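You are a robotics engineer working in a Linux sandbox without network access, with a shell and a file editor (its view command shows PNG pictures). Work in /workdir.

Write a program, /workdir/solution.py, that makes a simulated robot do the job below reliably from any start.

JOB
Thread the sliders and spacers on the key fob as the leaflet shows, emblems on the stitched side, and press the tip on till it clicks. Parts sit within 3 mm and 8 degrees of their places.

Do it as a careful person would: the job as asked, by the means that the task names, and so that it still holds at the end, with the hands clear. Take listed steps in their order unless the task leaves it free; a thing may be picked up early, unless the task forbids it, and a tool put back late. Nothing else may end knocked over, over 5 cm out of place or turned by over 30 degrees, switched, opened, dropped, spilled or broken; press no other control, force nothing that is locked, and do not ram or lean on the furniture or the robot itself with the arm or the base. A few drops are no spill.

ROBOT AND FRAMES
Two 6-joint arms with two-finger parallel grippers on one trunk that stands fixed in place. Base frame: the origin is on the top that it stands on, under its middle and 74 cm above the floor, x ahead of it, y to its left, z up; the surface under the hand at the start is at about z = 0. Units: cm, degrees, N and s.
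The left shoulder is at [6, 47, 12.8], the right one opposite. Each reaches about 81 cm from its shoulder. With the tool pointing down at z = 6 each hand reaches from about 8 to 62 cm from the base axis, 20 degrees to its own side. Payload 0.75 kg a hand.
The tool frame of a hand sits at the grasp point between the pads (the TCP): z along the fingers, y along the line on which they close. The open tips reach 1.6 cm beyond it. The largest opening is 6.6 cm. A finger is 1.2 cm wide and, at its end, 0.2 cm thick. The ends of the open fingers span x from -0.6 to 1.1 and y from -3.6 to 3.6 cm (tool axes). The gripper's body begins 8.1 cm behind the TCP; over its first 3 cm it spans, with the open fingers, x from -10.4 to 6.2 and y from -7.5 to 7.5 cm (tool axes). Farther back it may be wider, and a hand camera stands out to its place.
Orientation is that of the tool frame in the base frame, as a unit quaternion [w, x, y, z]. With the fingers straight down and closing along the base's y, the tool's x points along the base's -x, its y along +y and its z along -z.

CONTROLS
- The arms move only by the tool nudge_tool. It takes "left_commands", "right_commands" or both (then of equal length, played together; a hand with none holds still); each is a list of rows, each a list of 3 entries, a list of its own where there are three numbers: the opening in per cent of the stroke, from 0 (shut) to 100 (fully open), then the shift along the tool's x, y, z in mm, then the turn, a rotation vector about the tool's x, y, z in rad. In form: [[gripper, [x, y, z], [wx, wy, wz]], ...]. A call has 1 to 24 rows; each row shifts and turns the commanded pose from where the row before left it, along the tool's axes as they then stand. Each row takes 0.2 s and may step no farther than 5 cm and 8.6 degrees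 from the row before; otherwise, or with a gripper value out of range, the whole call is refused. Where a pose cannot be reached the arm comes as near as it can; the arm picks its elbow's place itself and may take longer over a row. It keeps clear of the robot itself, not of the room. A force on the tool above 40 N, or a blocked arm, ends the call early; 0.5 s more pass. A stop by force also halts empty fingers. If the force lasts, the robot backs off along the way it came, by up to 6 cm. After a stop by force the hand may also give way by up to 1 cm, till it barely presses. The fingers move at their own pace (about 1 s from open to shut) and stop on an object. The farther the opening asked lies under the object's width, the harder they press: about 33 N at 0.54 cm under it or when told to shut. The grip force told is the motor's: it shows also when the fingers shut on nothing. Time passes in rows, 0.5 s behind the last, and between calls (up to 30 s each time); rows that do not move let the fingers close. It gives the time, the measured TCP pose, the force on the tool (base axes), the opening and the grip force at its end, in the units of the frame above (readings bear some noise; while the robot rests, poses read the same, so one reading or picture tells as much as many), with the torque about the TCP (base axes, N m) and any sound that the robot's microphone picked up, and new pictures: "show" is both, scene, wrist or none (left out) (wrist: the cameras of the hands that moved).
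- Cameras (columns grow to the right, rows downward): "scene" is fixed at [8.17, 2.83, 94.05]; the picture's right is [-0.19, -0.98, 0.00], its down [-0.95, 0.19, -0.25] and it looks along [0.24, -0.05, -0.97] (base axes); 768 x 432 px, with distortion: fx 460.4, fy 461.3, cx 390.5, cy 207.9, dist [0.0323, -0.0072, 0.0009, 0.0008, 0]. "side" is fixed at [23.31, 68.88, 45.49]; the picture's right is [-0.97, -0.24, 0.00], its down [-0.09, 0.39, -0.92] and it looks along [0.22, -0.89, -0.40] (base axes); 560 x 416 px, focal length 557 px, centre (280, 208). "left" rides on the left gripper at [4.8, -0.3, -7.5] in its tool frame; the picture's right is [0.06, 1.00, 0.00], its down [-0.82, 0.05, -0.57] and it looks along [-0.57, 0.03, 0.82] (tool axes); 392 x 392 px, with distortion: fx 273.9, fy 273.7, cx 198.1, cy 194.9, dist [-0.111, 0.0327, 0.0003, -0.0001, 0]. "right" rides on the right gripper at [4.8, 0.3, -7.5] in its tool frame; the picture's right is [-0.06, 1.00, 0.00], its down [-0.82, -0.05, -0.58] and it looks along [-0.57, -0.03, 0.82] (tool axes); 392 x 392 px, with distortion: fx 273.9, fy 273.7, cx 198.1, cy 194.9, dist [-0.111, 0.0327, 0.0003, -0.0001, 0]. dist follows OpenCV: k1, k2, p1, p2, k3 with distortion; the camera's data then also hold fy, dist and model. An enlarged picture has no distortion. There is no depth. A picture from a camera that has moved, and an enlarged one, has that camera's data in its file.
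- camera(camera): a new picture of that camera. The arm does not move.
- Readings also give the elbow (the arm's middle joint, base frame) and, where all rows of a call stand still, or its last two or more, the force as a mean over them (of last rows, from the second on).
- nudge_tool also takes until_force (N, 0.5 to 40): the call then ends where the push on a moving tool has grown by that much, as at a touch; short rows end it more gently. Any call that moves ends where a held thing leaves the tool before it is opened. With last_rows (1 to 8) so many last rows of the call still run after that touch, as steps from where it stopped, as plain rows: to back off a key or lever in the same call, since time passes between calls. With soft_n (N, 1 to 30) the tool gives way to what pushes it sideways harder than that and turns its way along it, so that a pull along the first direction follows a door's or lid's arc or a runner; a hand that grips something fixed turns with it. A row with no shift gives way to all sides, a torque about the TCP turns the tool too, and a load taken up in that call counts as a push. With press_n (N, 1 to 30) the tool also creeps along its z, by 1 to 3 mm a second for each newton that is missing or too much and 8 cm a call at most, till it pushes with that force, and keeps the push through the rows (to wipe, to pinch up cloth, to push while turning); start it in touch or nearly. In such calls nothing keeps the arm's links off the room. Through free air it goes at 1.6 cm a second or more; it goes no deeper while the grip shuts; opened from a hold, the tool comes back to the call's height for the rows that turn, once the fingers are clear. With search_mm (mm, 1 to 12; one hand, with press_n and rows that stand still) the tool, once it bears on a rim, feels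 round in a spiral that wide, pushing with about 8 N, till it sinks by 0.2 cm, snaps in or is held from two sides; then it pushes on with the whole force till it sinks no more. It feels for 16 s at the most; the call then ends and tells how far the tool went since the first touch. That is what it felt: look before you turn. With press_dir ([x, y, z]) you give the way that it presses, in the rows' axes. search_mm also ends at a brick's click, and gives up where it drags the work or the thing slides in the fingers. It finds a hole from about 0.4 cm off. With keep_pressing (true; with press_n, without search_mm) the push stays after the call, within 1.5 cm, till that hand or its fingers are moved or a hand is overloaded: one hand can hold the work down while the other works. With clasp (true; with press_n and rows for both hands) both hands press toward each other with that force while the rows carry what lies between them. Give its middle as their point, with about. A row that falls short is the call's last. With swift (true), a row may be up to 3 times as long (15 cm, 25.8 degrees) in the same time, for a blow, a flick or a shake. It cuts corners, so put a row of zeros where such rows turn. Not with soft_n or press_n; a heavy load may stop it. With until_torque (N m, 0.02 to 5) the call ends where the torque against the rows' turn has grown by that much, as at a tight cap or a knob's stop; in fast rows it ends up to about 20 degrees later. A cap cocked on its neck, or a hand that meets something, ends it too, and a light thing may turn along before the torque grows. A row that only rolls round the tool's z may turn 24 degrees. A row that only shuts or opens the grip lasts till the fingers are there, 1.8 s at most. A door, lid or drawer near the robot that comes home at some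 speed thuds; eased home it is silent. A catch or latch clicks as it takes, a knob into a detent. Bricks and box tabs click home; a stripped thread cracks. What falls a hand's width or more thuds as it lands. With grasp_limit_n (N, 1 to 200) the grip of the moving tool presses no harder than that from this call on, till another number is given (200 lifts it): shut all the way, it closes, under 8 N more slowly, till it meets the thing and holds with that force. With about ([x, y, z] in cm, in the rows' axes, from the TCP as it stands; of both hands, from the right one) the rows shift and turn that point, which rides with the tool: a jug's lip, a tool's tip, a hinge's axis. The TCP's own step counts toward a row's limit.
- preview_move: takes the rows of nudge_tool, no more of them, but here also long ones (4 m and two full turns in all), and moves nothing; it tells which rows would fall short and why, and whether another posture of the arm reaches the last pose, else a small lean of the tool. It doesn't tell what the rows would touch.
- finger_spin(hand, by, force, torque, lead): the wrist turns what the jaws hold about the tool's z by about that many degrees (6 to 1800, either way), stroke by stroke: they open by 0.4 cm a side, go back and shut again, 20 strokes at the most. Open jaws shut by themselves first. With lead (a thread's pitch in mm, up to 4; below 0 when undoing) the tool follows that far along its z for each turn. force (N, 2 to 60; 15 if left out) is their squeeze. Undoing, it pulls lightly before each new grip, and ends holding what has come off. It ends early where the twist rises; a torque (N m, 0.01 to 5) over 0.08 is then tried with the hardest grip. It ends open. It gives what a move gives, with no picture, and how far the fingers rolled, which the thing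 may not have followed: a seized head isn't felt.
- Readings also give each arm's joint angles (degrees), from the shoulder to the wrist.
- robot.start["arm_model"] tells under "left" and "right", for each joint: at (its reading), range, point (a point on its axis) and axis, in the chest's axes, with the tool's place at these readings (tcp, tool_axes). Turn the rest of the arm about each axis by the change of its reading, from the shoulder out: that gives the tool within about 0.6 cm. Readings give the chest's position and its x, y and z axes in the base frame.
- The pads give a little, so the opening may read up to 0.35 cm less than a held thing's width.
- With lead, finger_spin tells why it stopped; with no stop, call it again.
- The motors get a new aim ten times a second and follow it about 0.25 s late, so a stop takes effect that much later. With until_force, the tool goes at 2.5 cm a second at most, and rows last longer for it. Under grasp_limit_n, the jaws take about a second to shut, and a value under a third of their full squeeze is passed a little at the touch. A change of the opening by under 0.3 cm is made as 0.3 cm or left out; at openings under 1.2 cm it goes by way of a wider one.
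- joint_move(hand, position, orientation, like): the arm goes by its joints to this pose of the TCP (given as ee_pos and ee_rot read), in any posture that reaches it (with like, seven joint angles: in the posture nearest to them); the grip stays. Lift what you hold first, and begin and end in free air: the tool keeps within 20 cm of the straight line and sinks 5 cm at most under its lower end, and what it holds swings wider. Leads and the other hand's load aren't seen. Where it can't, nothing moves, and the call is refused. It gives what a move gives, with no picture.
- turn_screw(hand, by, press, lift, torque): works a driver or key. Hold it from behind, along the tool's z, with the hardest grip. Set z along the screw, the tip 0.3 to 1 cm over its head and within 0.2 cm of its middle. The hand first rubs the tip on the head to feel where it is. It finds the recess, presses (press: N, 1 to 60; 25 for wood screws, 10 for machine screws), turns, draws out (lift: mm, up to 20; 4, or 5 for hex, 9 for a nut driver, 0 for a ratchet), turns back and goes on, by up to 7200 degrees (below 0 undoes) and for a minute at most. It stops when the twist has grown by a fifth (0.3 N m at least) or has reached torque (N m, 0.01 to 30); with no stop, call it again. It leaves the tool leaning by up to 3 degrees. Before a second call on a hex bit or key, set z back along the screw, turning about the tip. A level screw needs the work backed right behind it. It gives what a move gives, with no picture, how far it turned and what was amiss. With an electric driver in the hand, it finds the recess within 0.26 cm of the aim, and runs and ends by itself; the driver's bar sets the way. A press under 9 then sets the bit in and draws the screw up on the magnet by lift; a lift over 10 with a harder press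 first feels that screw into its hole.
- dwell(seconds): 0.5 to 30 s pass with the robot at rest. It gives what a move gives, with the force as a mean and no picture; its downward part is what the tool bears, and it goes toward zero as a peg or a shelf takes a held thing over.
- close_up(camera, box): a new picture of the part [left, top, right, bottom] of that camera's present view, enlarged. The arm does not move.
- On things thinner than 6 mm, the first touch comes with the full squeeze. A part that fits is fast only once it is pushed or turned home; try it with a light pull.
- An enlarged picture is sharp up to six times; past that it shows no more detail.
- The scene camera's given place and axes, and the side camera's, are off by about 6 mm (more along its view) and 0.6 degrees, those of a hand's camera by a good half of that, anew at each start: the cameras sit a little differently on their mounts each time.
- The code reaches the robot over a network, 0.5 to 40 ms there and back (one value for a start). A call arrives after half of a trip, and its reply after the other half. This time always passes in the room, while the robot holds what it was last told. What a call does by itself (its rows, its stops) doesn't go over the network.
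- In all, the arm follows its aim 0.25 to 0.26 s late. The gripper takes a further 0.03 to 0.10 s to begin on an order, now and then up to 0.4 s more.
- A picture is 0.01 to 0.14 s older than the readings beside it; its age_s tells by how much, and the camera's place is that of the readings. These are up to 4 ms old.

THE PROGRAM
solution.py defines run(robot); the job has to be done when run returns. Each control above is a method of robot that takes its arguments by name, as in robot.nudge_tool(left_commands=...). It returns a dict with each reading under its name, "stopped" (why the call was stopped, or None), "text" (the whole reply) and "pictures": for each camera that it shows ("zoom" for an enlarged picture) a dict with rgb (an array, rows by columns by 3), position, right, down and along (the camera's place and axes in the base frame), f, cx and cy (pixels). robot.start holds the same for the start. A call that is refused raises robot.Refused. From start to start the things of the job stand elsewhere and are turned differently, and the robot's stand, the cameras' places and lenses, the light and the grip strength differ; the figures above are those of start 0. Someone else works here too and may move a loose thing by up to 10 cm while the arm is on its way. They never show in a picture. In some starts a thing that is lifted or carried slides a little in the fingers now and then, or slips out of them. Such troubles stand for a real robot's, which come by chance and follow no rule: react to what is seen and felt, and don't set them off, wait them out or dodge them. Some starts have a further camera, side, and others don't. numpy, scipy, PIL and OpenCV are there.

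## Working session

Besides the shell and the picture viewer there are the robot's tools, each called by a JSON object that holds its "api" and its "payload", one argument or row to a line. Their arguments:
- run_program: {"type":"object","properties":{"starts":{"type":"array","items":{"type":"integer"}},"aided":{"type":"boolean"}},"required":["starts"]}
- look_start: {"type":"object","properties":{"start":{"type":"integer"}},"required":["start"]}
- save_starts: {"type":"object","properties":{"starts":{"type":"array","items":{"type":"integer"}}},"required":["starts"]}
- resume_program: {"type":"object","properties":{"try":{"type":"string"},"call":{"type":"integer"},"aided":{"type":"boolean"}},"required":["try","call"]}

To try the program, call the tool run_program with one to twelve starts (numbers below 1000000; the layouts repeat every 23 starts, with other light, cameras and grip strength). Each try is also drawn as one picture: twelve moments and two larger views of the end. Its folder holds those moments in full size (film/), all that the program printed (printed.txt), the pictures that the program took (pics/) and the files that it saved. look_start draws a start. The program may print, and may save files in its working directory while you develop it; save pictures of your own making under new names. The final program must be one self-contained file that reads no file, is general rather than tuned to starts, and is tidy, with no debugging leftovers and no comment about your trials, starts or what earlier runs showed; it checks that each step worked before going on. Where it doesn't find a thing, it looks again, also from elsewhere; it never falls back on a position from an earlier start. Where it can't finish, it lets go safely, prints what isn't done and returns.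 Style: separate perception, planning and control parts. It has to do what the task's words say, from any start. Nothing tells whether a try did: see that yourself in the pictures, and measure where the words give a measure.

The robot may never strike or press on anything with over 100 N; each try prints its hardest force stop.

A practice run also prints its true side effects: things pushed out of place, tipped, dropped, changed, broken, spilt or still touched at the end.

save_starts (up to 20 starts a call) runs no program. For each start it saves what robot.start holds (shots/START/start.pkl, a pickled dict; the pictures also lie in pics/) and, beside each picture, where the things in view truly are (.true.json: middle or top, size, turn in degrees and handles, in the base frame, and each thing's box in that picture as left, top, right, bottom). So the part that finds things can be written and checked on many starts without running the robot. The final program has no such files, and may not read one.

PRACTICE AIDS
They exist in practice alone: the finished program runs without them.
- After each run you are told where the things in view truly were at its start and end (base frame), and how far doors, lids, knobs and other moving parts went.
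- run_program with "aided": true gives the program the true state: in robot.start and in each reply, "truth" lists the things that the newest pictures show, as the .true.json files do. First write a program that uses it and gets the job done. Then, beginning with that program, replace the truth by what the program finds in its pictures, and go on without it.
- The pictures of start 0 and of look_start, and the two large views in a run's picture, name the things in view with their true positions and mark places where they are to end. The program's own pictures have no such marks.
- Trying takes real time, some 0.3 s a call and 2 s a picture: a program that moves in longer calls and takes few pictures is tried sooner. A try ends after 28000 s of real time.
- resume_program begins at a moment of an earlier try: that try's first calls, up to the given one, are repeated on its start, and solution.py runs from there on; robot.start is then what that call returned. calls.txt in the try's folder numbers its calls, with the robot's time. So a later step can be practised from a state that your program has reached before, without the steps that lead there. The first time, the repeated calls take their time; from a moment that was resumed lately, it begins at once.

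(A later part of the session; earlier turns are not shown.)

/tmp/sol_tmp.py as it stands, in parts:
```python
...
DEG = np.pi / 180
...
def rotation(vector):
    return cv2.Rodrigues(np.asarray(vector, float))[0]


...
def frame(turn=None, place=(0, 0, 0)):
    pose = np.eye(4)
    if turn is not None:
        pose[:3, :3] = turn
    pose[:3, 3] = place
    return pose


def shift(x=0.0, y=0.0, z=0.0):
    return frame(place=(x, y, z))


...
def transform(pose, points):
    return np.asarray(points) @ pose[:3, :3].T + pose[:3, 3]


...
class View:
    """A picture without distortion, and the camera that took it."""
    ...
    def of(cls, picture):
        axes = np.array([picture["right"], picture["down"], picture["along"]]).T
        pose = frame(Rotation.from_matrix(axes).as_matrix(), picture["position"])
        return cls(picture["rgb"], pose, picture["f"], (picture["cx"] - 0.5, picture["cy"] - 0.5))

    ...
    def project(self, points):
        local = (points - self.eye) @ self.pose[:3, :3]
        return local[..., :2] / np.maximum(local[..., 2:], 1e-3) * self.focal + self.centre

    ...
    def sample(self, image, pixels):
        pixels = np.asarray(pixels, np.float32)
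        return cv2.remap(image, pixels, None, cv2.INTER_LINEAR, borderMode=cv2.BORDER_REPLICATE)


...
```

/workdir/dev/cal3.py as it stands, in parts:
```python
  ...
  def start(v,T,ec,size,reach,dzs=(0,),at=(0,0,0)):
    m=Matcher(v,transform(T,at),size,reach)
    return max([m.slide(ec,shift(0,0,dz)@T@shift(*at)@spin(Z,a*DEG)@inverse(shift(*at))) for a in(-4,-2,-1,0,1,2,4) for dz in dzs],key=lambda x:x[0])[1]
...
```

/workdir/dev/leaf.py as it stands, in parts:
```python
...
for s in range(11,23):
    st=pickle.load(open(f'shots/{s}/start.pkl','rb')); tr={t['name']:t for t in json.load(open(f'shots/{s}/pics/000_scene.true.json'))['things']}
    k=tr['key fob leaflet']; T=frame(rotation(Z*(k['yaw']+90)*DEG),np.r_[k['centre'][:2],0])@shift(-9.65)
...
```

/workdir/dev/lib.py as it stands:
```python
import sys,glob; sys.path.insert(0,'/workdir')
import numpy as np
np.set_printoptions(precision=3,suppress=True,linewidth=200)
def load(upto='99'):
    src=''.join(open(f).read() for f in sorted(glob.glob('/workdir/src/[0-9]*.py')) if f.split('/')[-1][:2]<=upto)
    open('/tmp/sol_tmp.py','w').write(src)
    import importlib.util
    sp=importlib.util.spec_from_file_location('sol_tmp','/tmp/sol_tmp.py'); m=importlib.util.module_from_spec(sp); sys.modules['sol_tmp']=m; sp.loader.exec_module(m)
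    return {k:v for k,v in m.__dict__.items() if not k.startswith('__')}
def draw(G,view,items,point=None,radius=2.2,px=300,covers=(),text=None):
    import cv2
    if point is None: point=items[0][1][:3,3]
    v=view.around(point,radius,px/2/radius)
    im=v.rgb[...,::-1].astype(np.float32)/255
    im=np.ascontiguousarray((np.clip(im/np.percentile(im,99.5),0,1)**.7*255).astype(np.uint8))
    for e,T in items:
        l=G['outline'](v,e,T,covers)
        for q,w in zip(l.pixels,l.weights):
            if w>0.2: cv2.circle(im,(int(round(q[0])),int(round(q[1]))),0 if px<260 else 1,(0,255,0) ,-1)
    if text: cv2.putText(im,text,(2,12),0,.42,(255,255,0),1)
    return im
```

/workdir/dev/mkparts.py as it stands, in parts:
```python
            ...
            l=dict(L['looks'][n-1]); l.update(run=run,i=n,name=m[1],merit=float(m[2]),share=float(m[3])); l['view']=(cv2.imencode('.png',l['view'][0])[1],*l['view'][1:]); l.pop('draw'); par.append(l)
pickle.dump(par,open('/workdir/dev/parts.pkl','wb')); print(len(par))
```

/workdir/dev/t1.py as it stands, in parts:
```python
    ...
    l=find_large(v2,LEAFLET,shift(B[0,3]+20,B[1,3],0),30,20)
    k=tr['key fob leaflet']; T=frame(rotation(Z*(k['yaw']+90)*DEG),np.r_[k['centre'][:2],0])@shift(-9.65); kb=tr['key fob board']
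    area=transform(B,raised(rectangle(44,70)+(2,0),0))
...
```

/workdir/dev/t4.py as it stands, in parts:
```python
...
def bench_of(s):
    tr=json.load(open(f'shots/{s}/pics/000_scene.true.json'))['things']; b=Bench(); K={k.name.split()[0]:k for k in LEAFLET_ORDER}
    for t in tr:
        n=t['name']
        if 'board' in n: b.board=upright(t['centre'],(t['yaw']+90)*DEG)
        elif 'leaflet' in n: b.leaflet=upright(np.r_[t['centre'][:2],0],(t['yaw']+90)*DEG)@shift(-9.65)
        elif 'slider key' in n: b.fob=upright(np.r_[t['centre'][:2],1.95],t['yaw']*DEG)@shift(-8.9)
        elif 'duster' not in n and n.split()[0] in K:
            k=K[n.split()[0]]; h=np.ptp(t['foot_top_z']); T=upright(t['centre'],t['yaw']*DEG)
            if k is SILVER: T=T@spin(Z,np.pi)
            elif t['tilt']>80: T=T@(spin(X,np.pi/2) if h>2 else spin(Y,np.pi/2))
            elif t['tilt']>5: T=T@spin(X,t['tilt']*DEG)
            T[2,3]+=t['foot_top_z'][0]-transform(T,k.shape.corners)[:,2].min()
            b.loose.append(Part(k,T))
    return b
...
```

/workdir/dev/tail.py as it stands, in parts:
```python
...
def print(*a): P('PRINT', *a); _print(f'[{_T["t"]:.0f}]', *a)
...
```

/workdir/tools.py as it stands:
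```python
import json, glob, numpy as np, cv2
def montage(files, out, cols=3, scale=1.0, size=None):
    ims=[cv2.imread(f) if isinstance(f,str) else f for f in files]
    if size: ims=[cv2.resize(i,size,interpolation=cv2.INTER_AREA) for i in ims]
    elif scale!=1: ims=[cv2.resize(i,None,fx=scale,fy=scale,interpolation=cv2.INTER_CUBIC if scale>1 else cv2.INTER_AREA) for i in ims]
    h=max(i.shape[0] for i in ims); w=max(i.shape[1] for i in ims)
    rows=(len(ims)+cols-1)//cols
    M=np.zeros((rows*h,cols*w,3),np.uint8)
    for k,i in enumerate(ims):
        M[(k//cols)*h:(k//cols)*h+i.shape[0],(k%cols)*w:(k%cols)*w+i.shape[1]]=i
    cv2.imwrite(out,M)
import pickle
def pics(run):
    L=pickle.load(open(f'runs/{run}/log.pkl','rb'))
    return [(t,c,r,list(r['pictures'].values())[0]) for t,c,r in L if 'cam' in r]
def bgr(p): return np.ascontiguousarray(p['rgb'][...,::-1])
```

View /workdir/v/a.png

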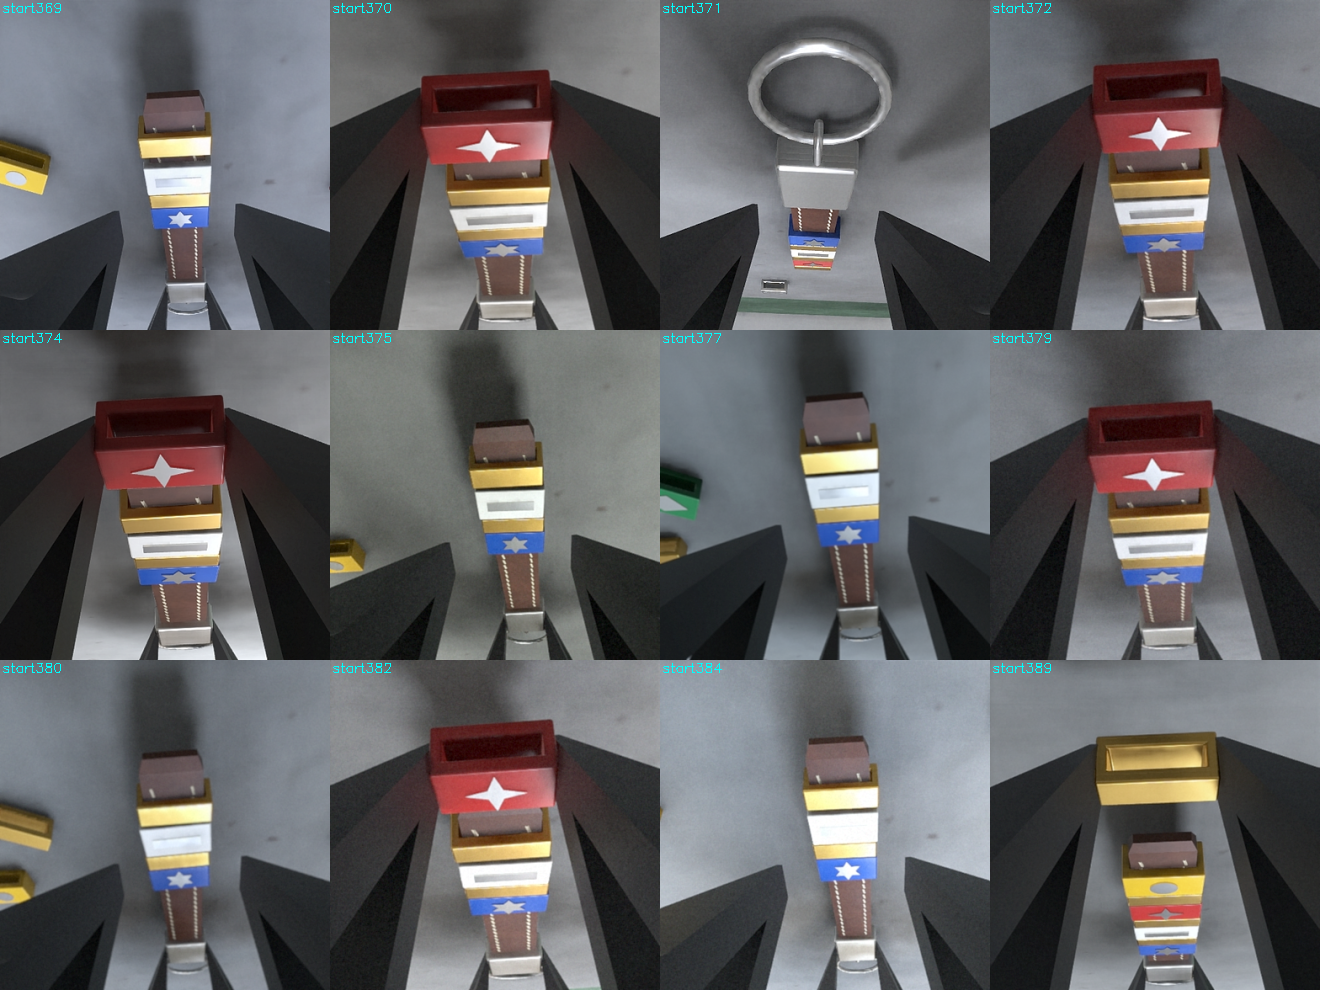

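View /workdir/v/b.png

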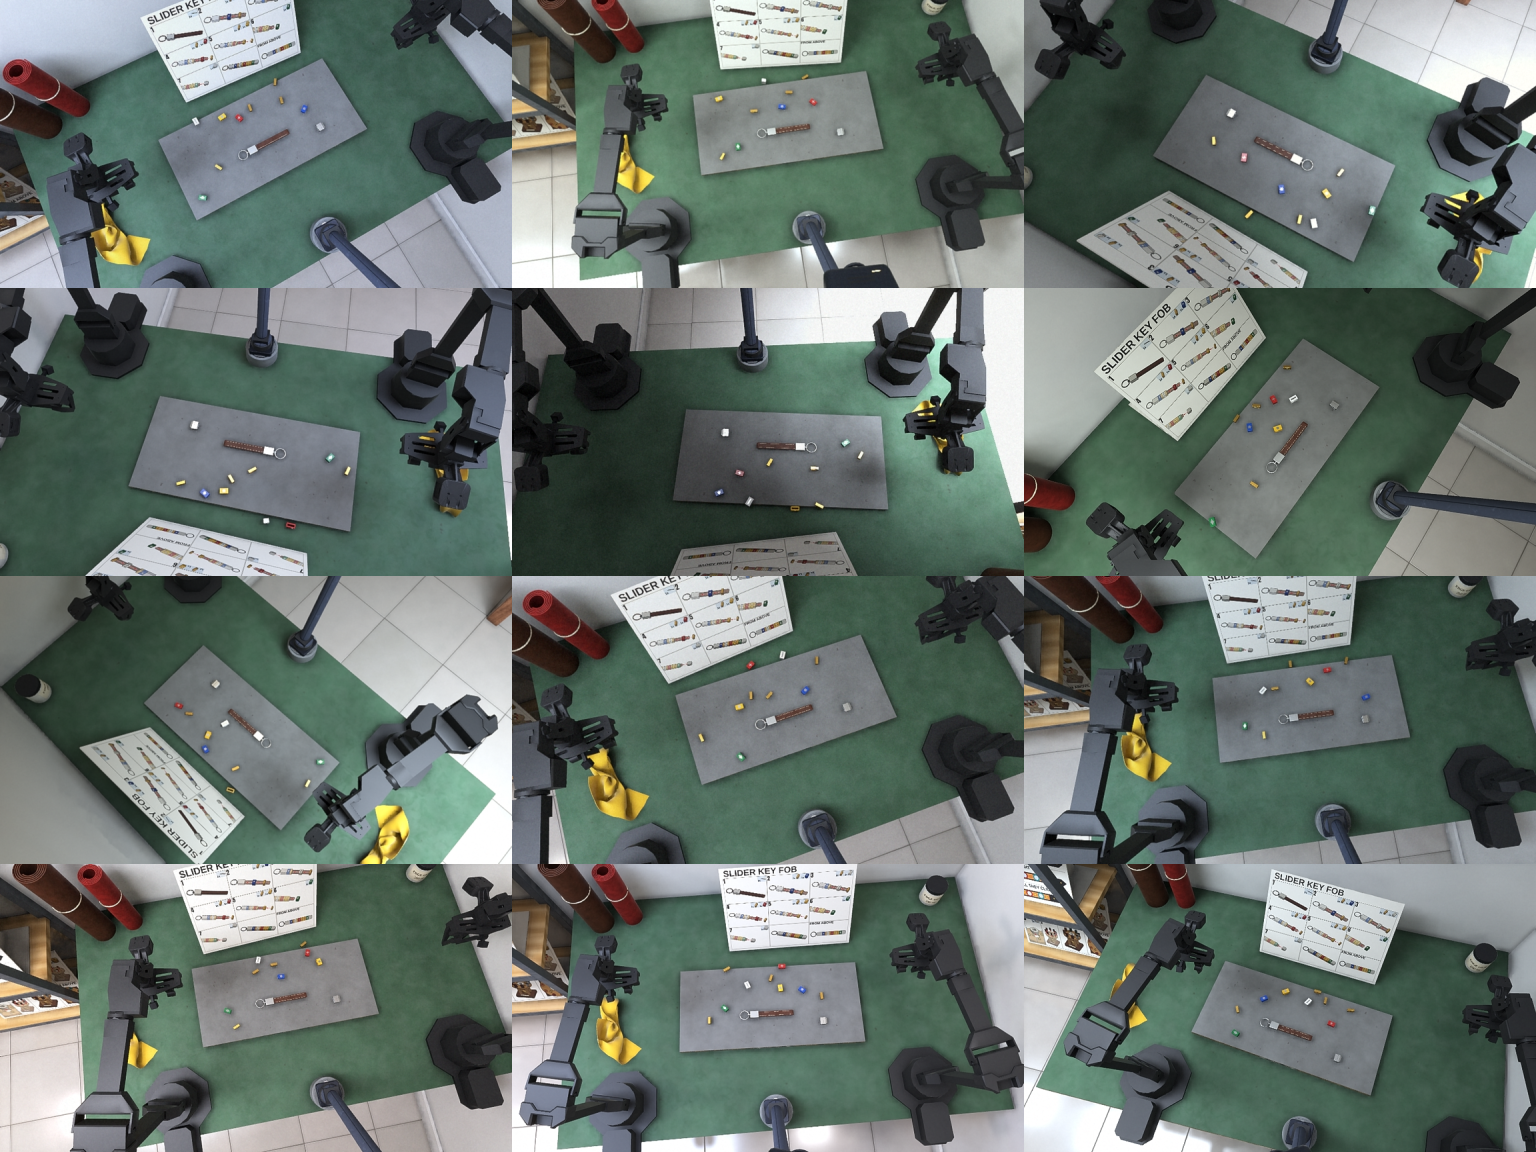

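```bash
cd /workdir && ls shots | sort -n | tr '\n' ' '; cat > /tmp/lf.py <<'E'
import sys; sys.path[:0]=['/workdir/dev','/workdir']
from lib import *
G=load('20'); globals().update(G)
import pickle,json
from tools import *
ims=[]
for s in range(23):
    st=pickle.load(open(f'shots/{s}/start.pkl','rb')); tr={t['name']:t for t in json.load(open(f'shots/{s}/pics/000_scene.true.json'))['things']}
    if 'key fob leaflet' not in tr: print('none',s); continue
    k=tr['key fob leaflet']; T=frame(rotation(Z*(k['yaw']+90)*DEG),np.r_[k['centre'][:2],0])@shift(-9.65)
    u,w=np.meshgrid(np.linspace(8,-22,390),np.linspace(10,-1,140))
    P=transform(T,np.stack([w*np.cos(63*DEG),u,w*np.sin(63*DEG)],-1))
    p=st['pictures']['scene']; v=View.of(p); im=v.sample(p['rgb'],v.project(P))[...,::-1].astype(np.float32)
    ims.append(np.ascontiguousarray((np.clip(im/np.percentile(im,90),0,1)*255).astype(np.uint8))); cv2.putText(ims[-1],str(s),(2,12),0,.5,(0,0,255),1)
montage(ims,'v/a.png',4)
E
python3 /tmp/lf.py
cat > /tmp/sl.py <<'E'
import glob,json,cv2,numpy as np
ims=[]
for s in (372,389):
    fs=sorted(glob.glob(f'/workdir/runs/026_start{s}/pics/*_zoom.json'),key=lambda f:int(f.split('/')[-1].split('_')[0]))
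    sc=[json.load(open(f))['position'][2]>70 for f in fs]
    firsts=[i for i in range(1,len(fs)) if sc[i] and not sc[i-1]]
    print(s,[fs[i].split('/')[-1] for i in firsts])
    i=firsts[-2]
    for j in (i-4,i-3,i-2,i-1):
        im=cv2.resize(cv2.imread(fs[j][:-4]+'png'),(250,250)); cv2.putText(im,f'{s} '+fs[j].split('/')[-1][:3],(2,12),0,.45,(255,255,0),1); ims.append(im)
    im=cv2.resize(cv2.imread(fs[i][:-4]+'png')[:,100:668],(326,250),interpolation=cv2.INTER_AREA); ims.append(im)
cv2.imwrite('/workdir/v/b.png',np.vstack([np.hstack(ims[:5]),np.hstack(ims[5:])]))
E
python3 /tmp/sl.py
```

```text
0 1 2 3 4 5 6 7 8 9 10 11 12 13 14 15 16 17 18 19 20 21 22 23 24 25 372 ['010_zoom.json', '062_zoom.json', '282_zoom.json', '634_zoom.json']
389 ['010_zoom.json', '480_zoom.json', '597_zoom.json']
```

View /workdir/v/a.png

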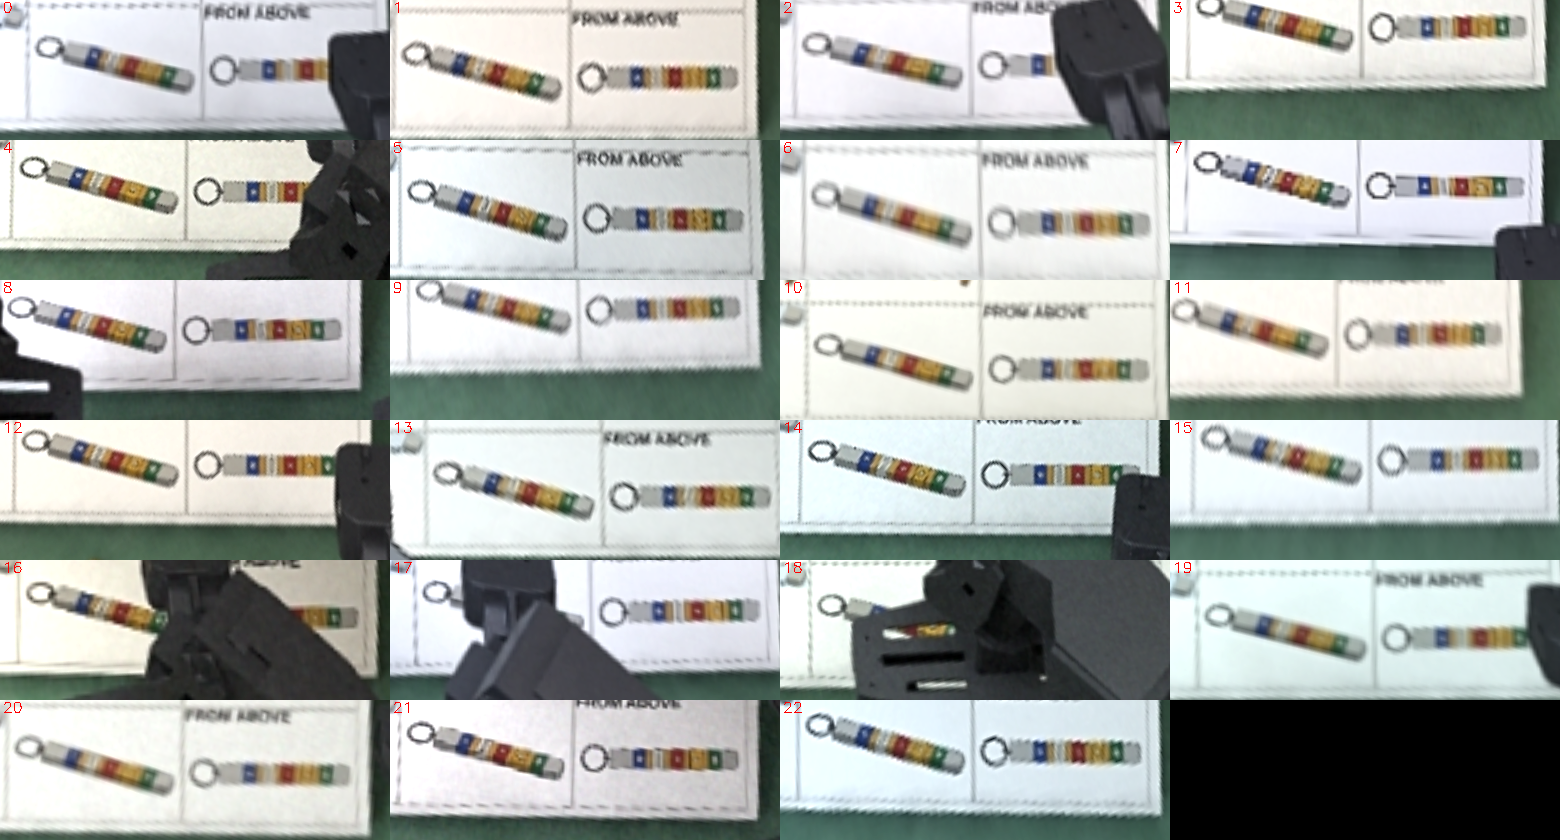

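View /workdir/v/b.png

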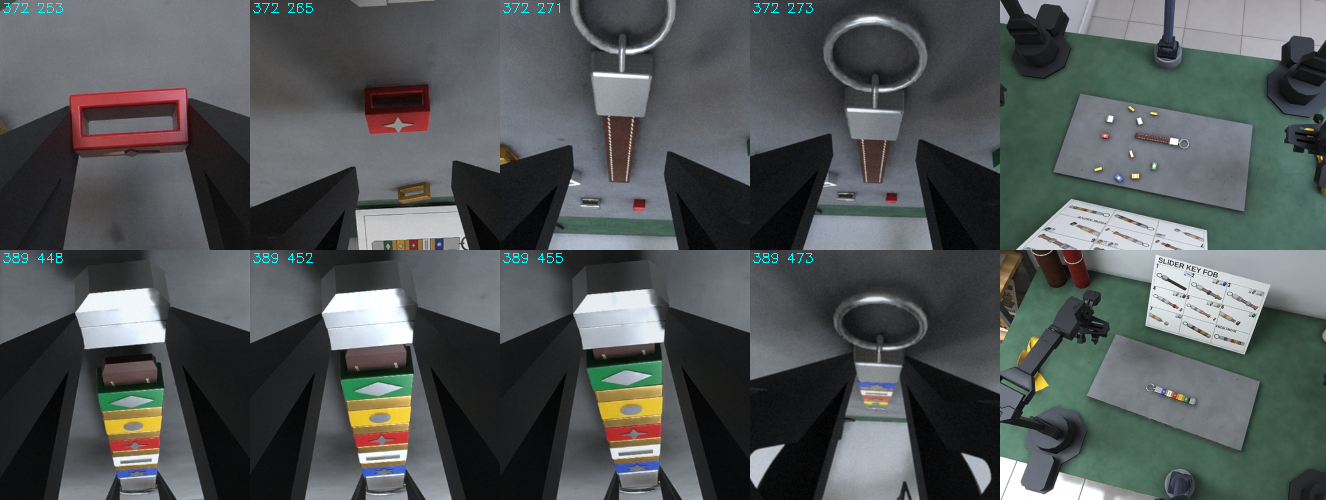

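```bash
cd /workdir && cat > /tmp/sl2.py <<'E'
import glob,json,cv2,numpy as np
fs=sorted(glob.glob('/workdir/runs/026_start389/pics/*_zoom.json'),key=lambda f:int(f.split('/')[-1].split('_')[0]))
ims=[]
for f in fs:
    n=int(f.split('/')[-1].split('_')[0])
    if n>=452 and json.load(open(f))['position'][2]<70:
        im=cv2.resize(cv2.imread(f[:-4]+'png'),(300,300),interpolation=cv2.INTER_AREA); cv2.putText(im,str(n),(2,12),0,.45,(255,255,0),1); ims.append(im)
print(len(ims))
while len(ims)%5: ims.append(ims[0]*0)
cv2.imwrite('/workdir/v/a.png',np.vstack([np.hstack(ims[i:i+5]) for i in range(0,len(ims),5)]))
E
python3 /tmp/sl2.py; sed -n '432,556p' runs/026_start389/calls.txt | awk '{printf "%s:%s:%s ", $1,$2,substr($4,1,1)}'
```

```text
24
432:731.9:n 433:731.9:c 434:732.1:c 435:732.1:c 436:732.2:c 437:732.2:c 438:732.2:c 439:732.3:c 440:732.3:c 441:732.4:c 442:732.4:c 443:732.4:c 444:757.6:n 445:758.3:n 446:758.4:c 447:763.0:n 448:763.9:n 449:764.0:c 450:765.4:n 451:766.1:n 452:767.0:n 453:768.2:n 454:769.7:n 455:769.7:c 456:771.0:n 457:772.0:n 458:773.7:n 459:774.5:n 460:775.5:n 461:776.2:n 462:777.0:n 463:777.7:n 464:778.7:n 465:779.8:n 466:781.3:n 467:781.4:c 468:782.5:n 469:786.7:n 470:787.5:n 471:790.8:n 472:791.8:n 473:791.8:c 474:798.9:n 475:799.6:n 476:804.0:n 477:804.9:n 478:804.9:c 479:809.6:n 480:809.6:c 481:814.0:n 482:815.3:n 483:816.5:n 484:817.2:n 485:817.2:c 486:827.6:n 487:828.5:n 488:828.5:c 489:829.9:n 490:830.9:n 491:832.0:n 492:833.5:n 493:834.5:n 494:835.6:n 495:837.2:n 496:837.2:c 497:842.9:n 498:844.0:n 499:845.2:n 500:845.2:c 501:848.7:n 502:849.8:n 503:849.9:c 504:853.7:n 505:853.8:c 506:857.1:n 507:858.2:n 508:859.1:n 509:859.2:c 510:862.5:n 511:863.6:n 512:863.7:c 513:867.6:n 514:867.6:c 515:870.9:n 516:872.0:n 517:873.0:n 518:873.0:c 519:876.3:n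 520:877.5:n 521:877.5:c 522:880.7:n 523:881.9:n 524:881.9:c 525:885.2:n 526:886.1:n 527:887.0:n 528:888.0:n 529:889.5:n 530:890.7:n 531:892.2:n 532:892.2:c 533:903.3:n 534:904.0:n 535:905.1:n 536:905.9:n 537:906.6:n 538:907.4:n 539:908.3:n 540:908.3:c 541:916.6:n 542:918.2:n 543:919.1:n 544:923.6:n 545:924.3:n 546:924.3:c 547:924.5:c 548:924.6:c 549:924.6:c 550:924.6:c 551:924.7:c 552:924.7:c 553:924.7:c 554:924.8:c 555:924.8:c 556:924.8:c 
```

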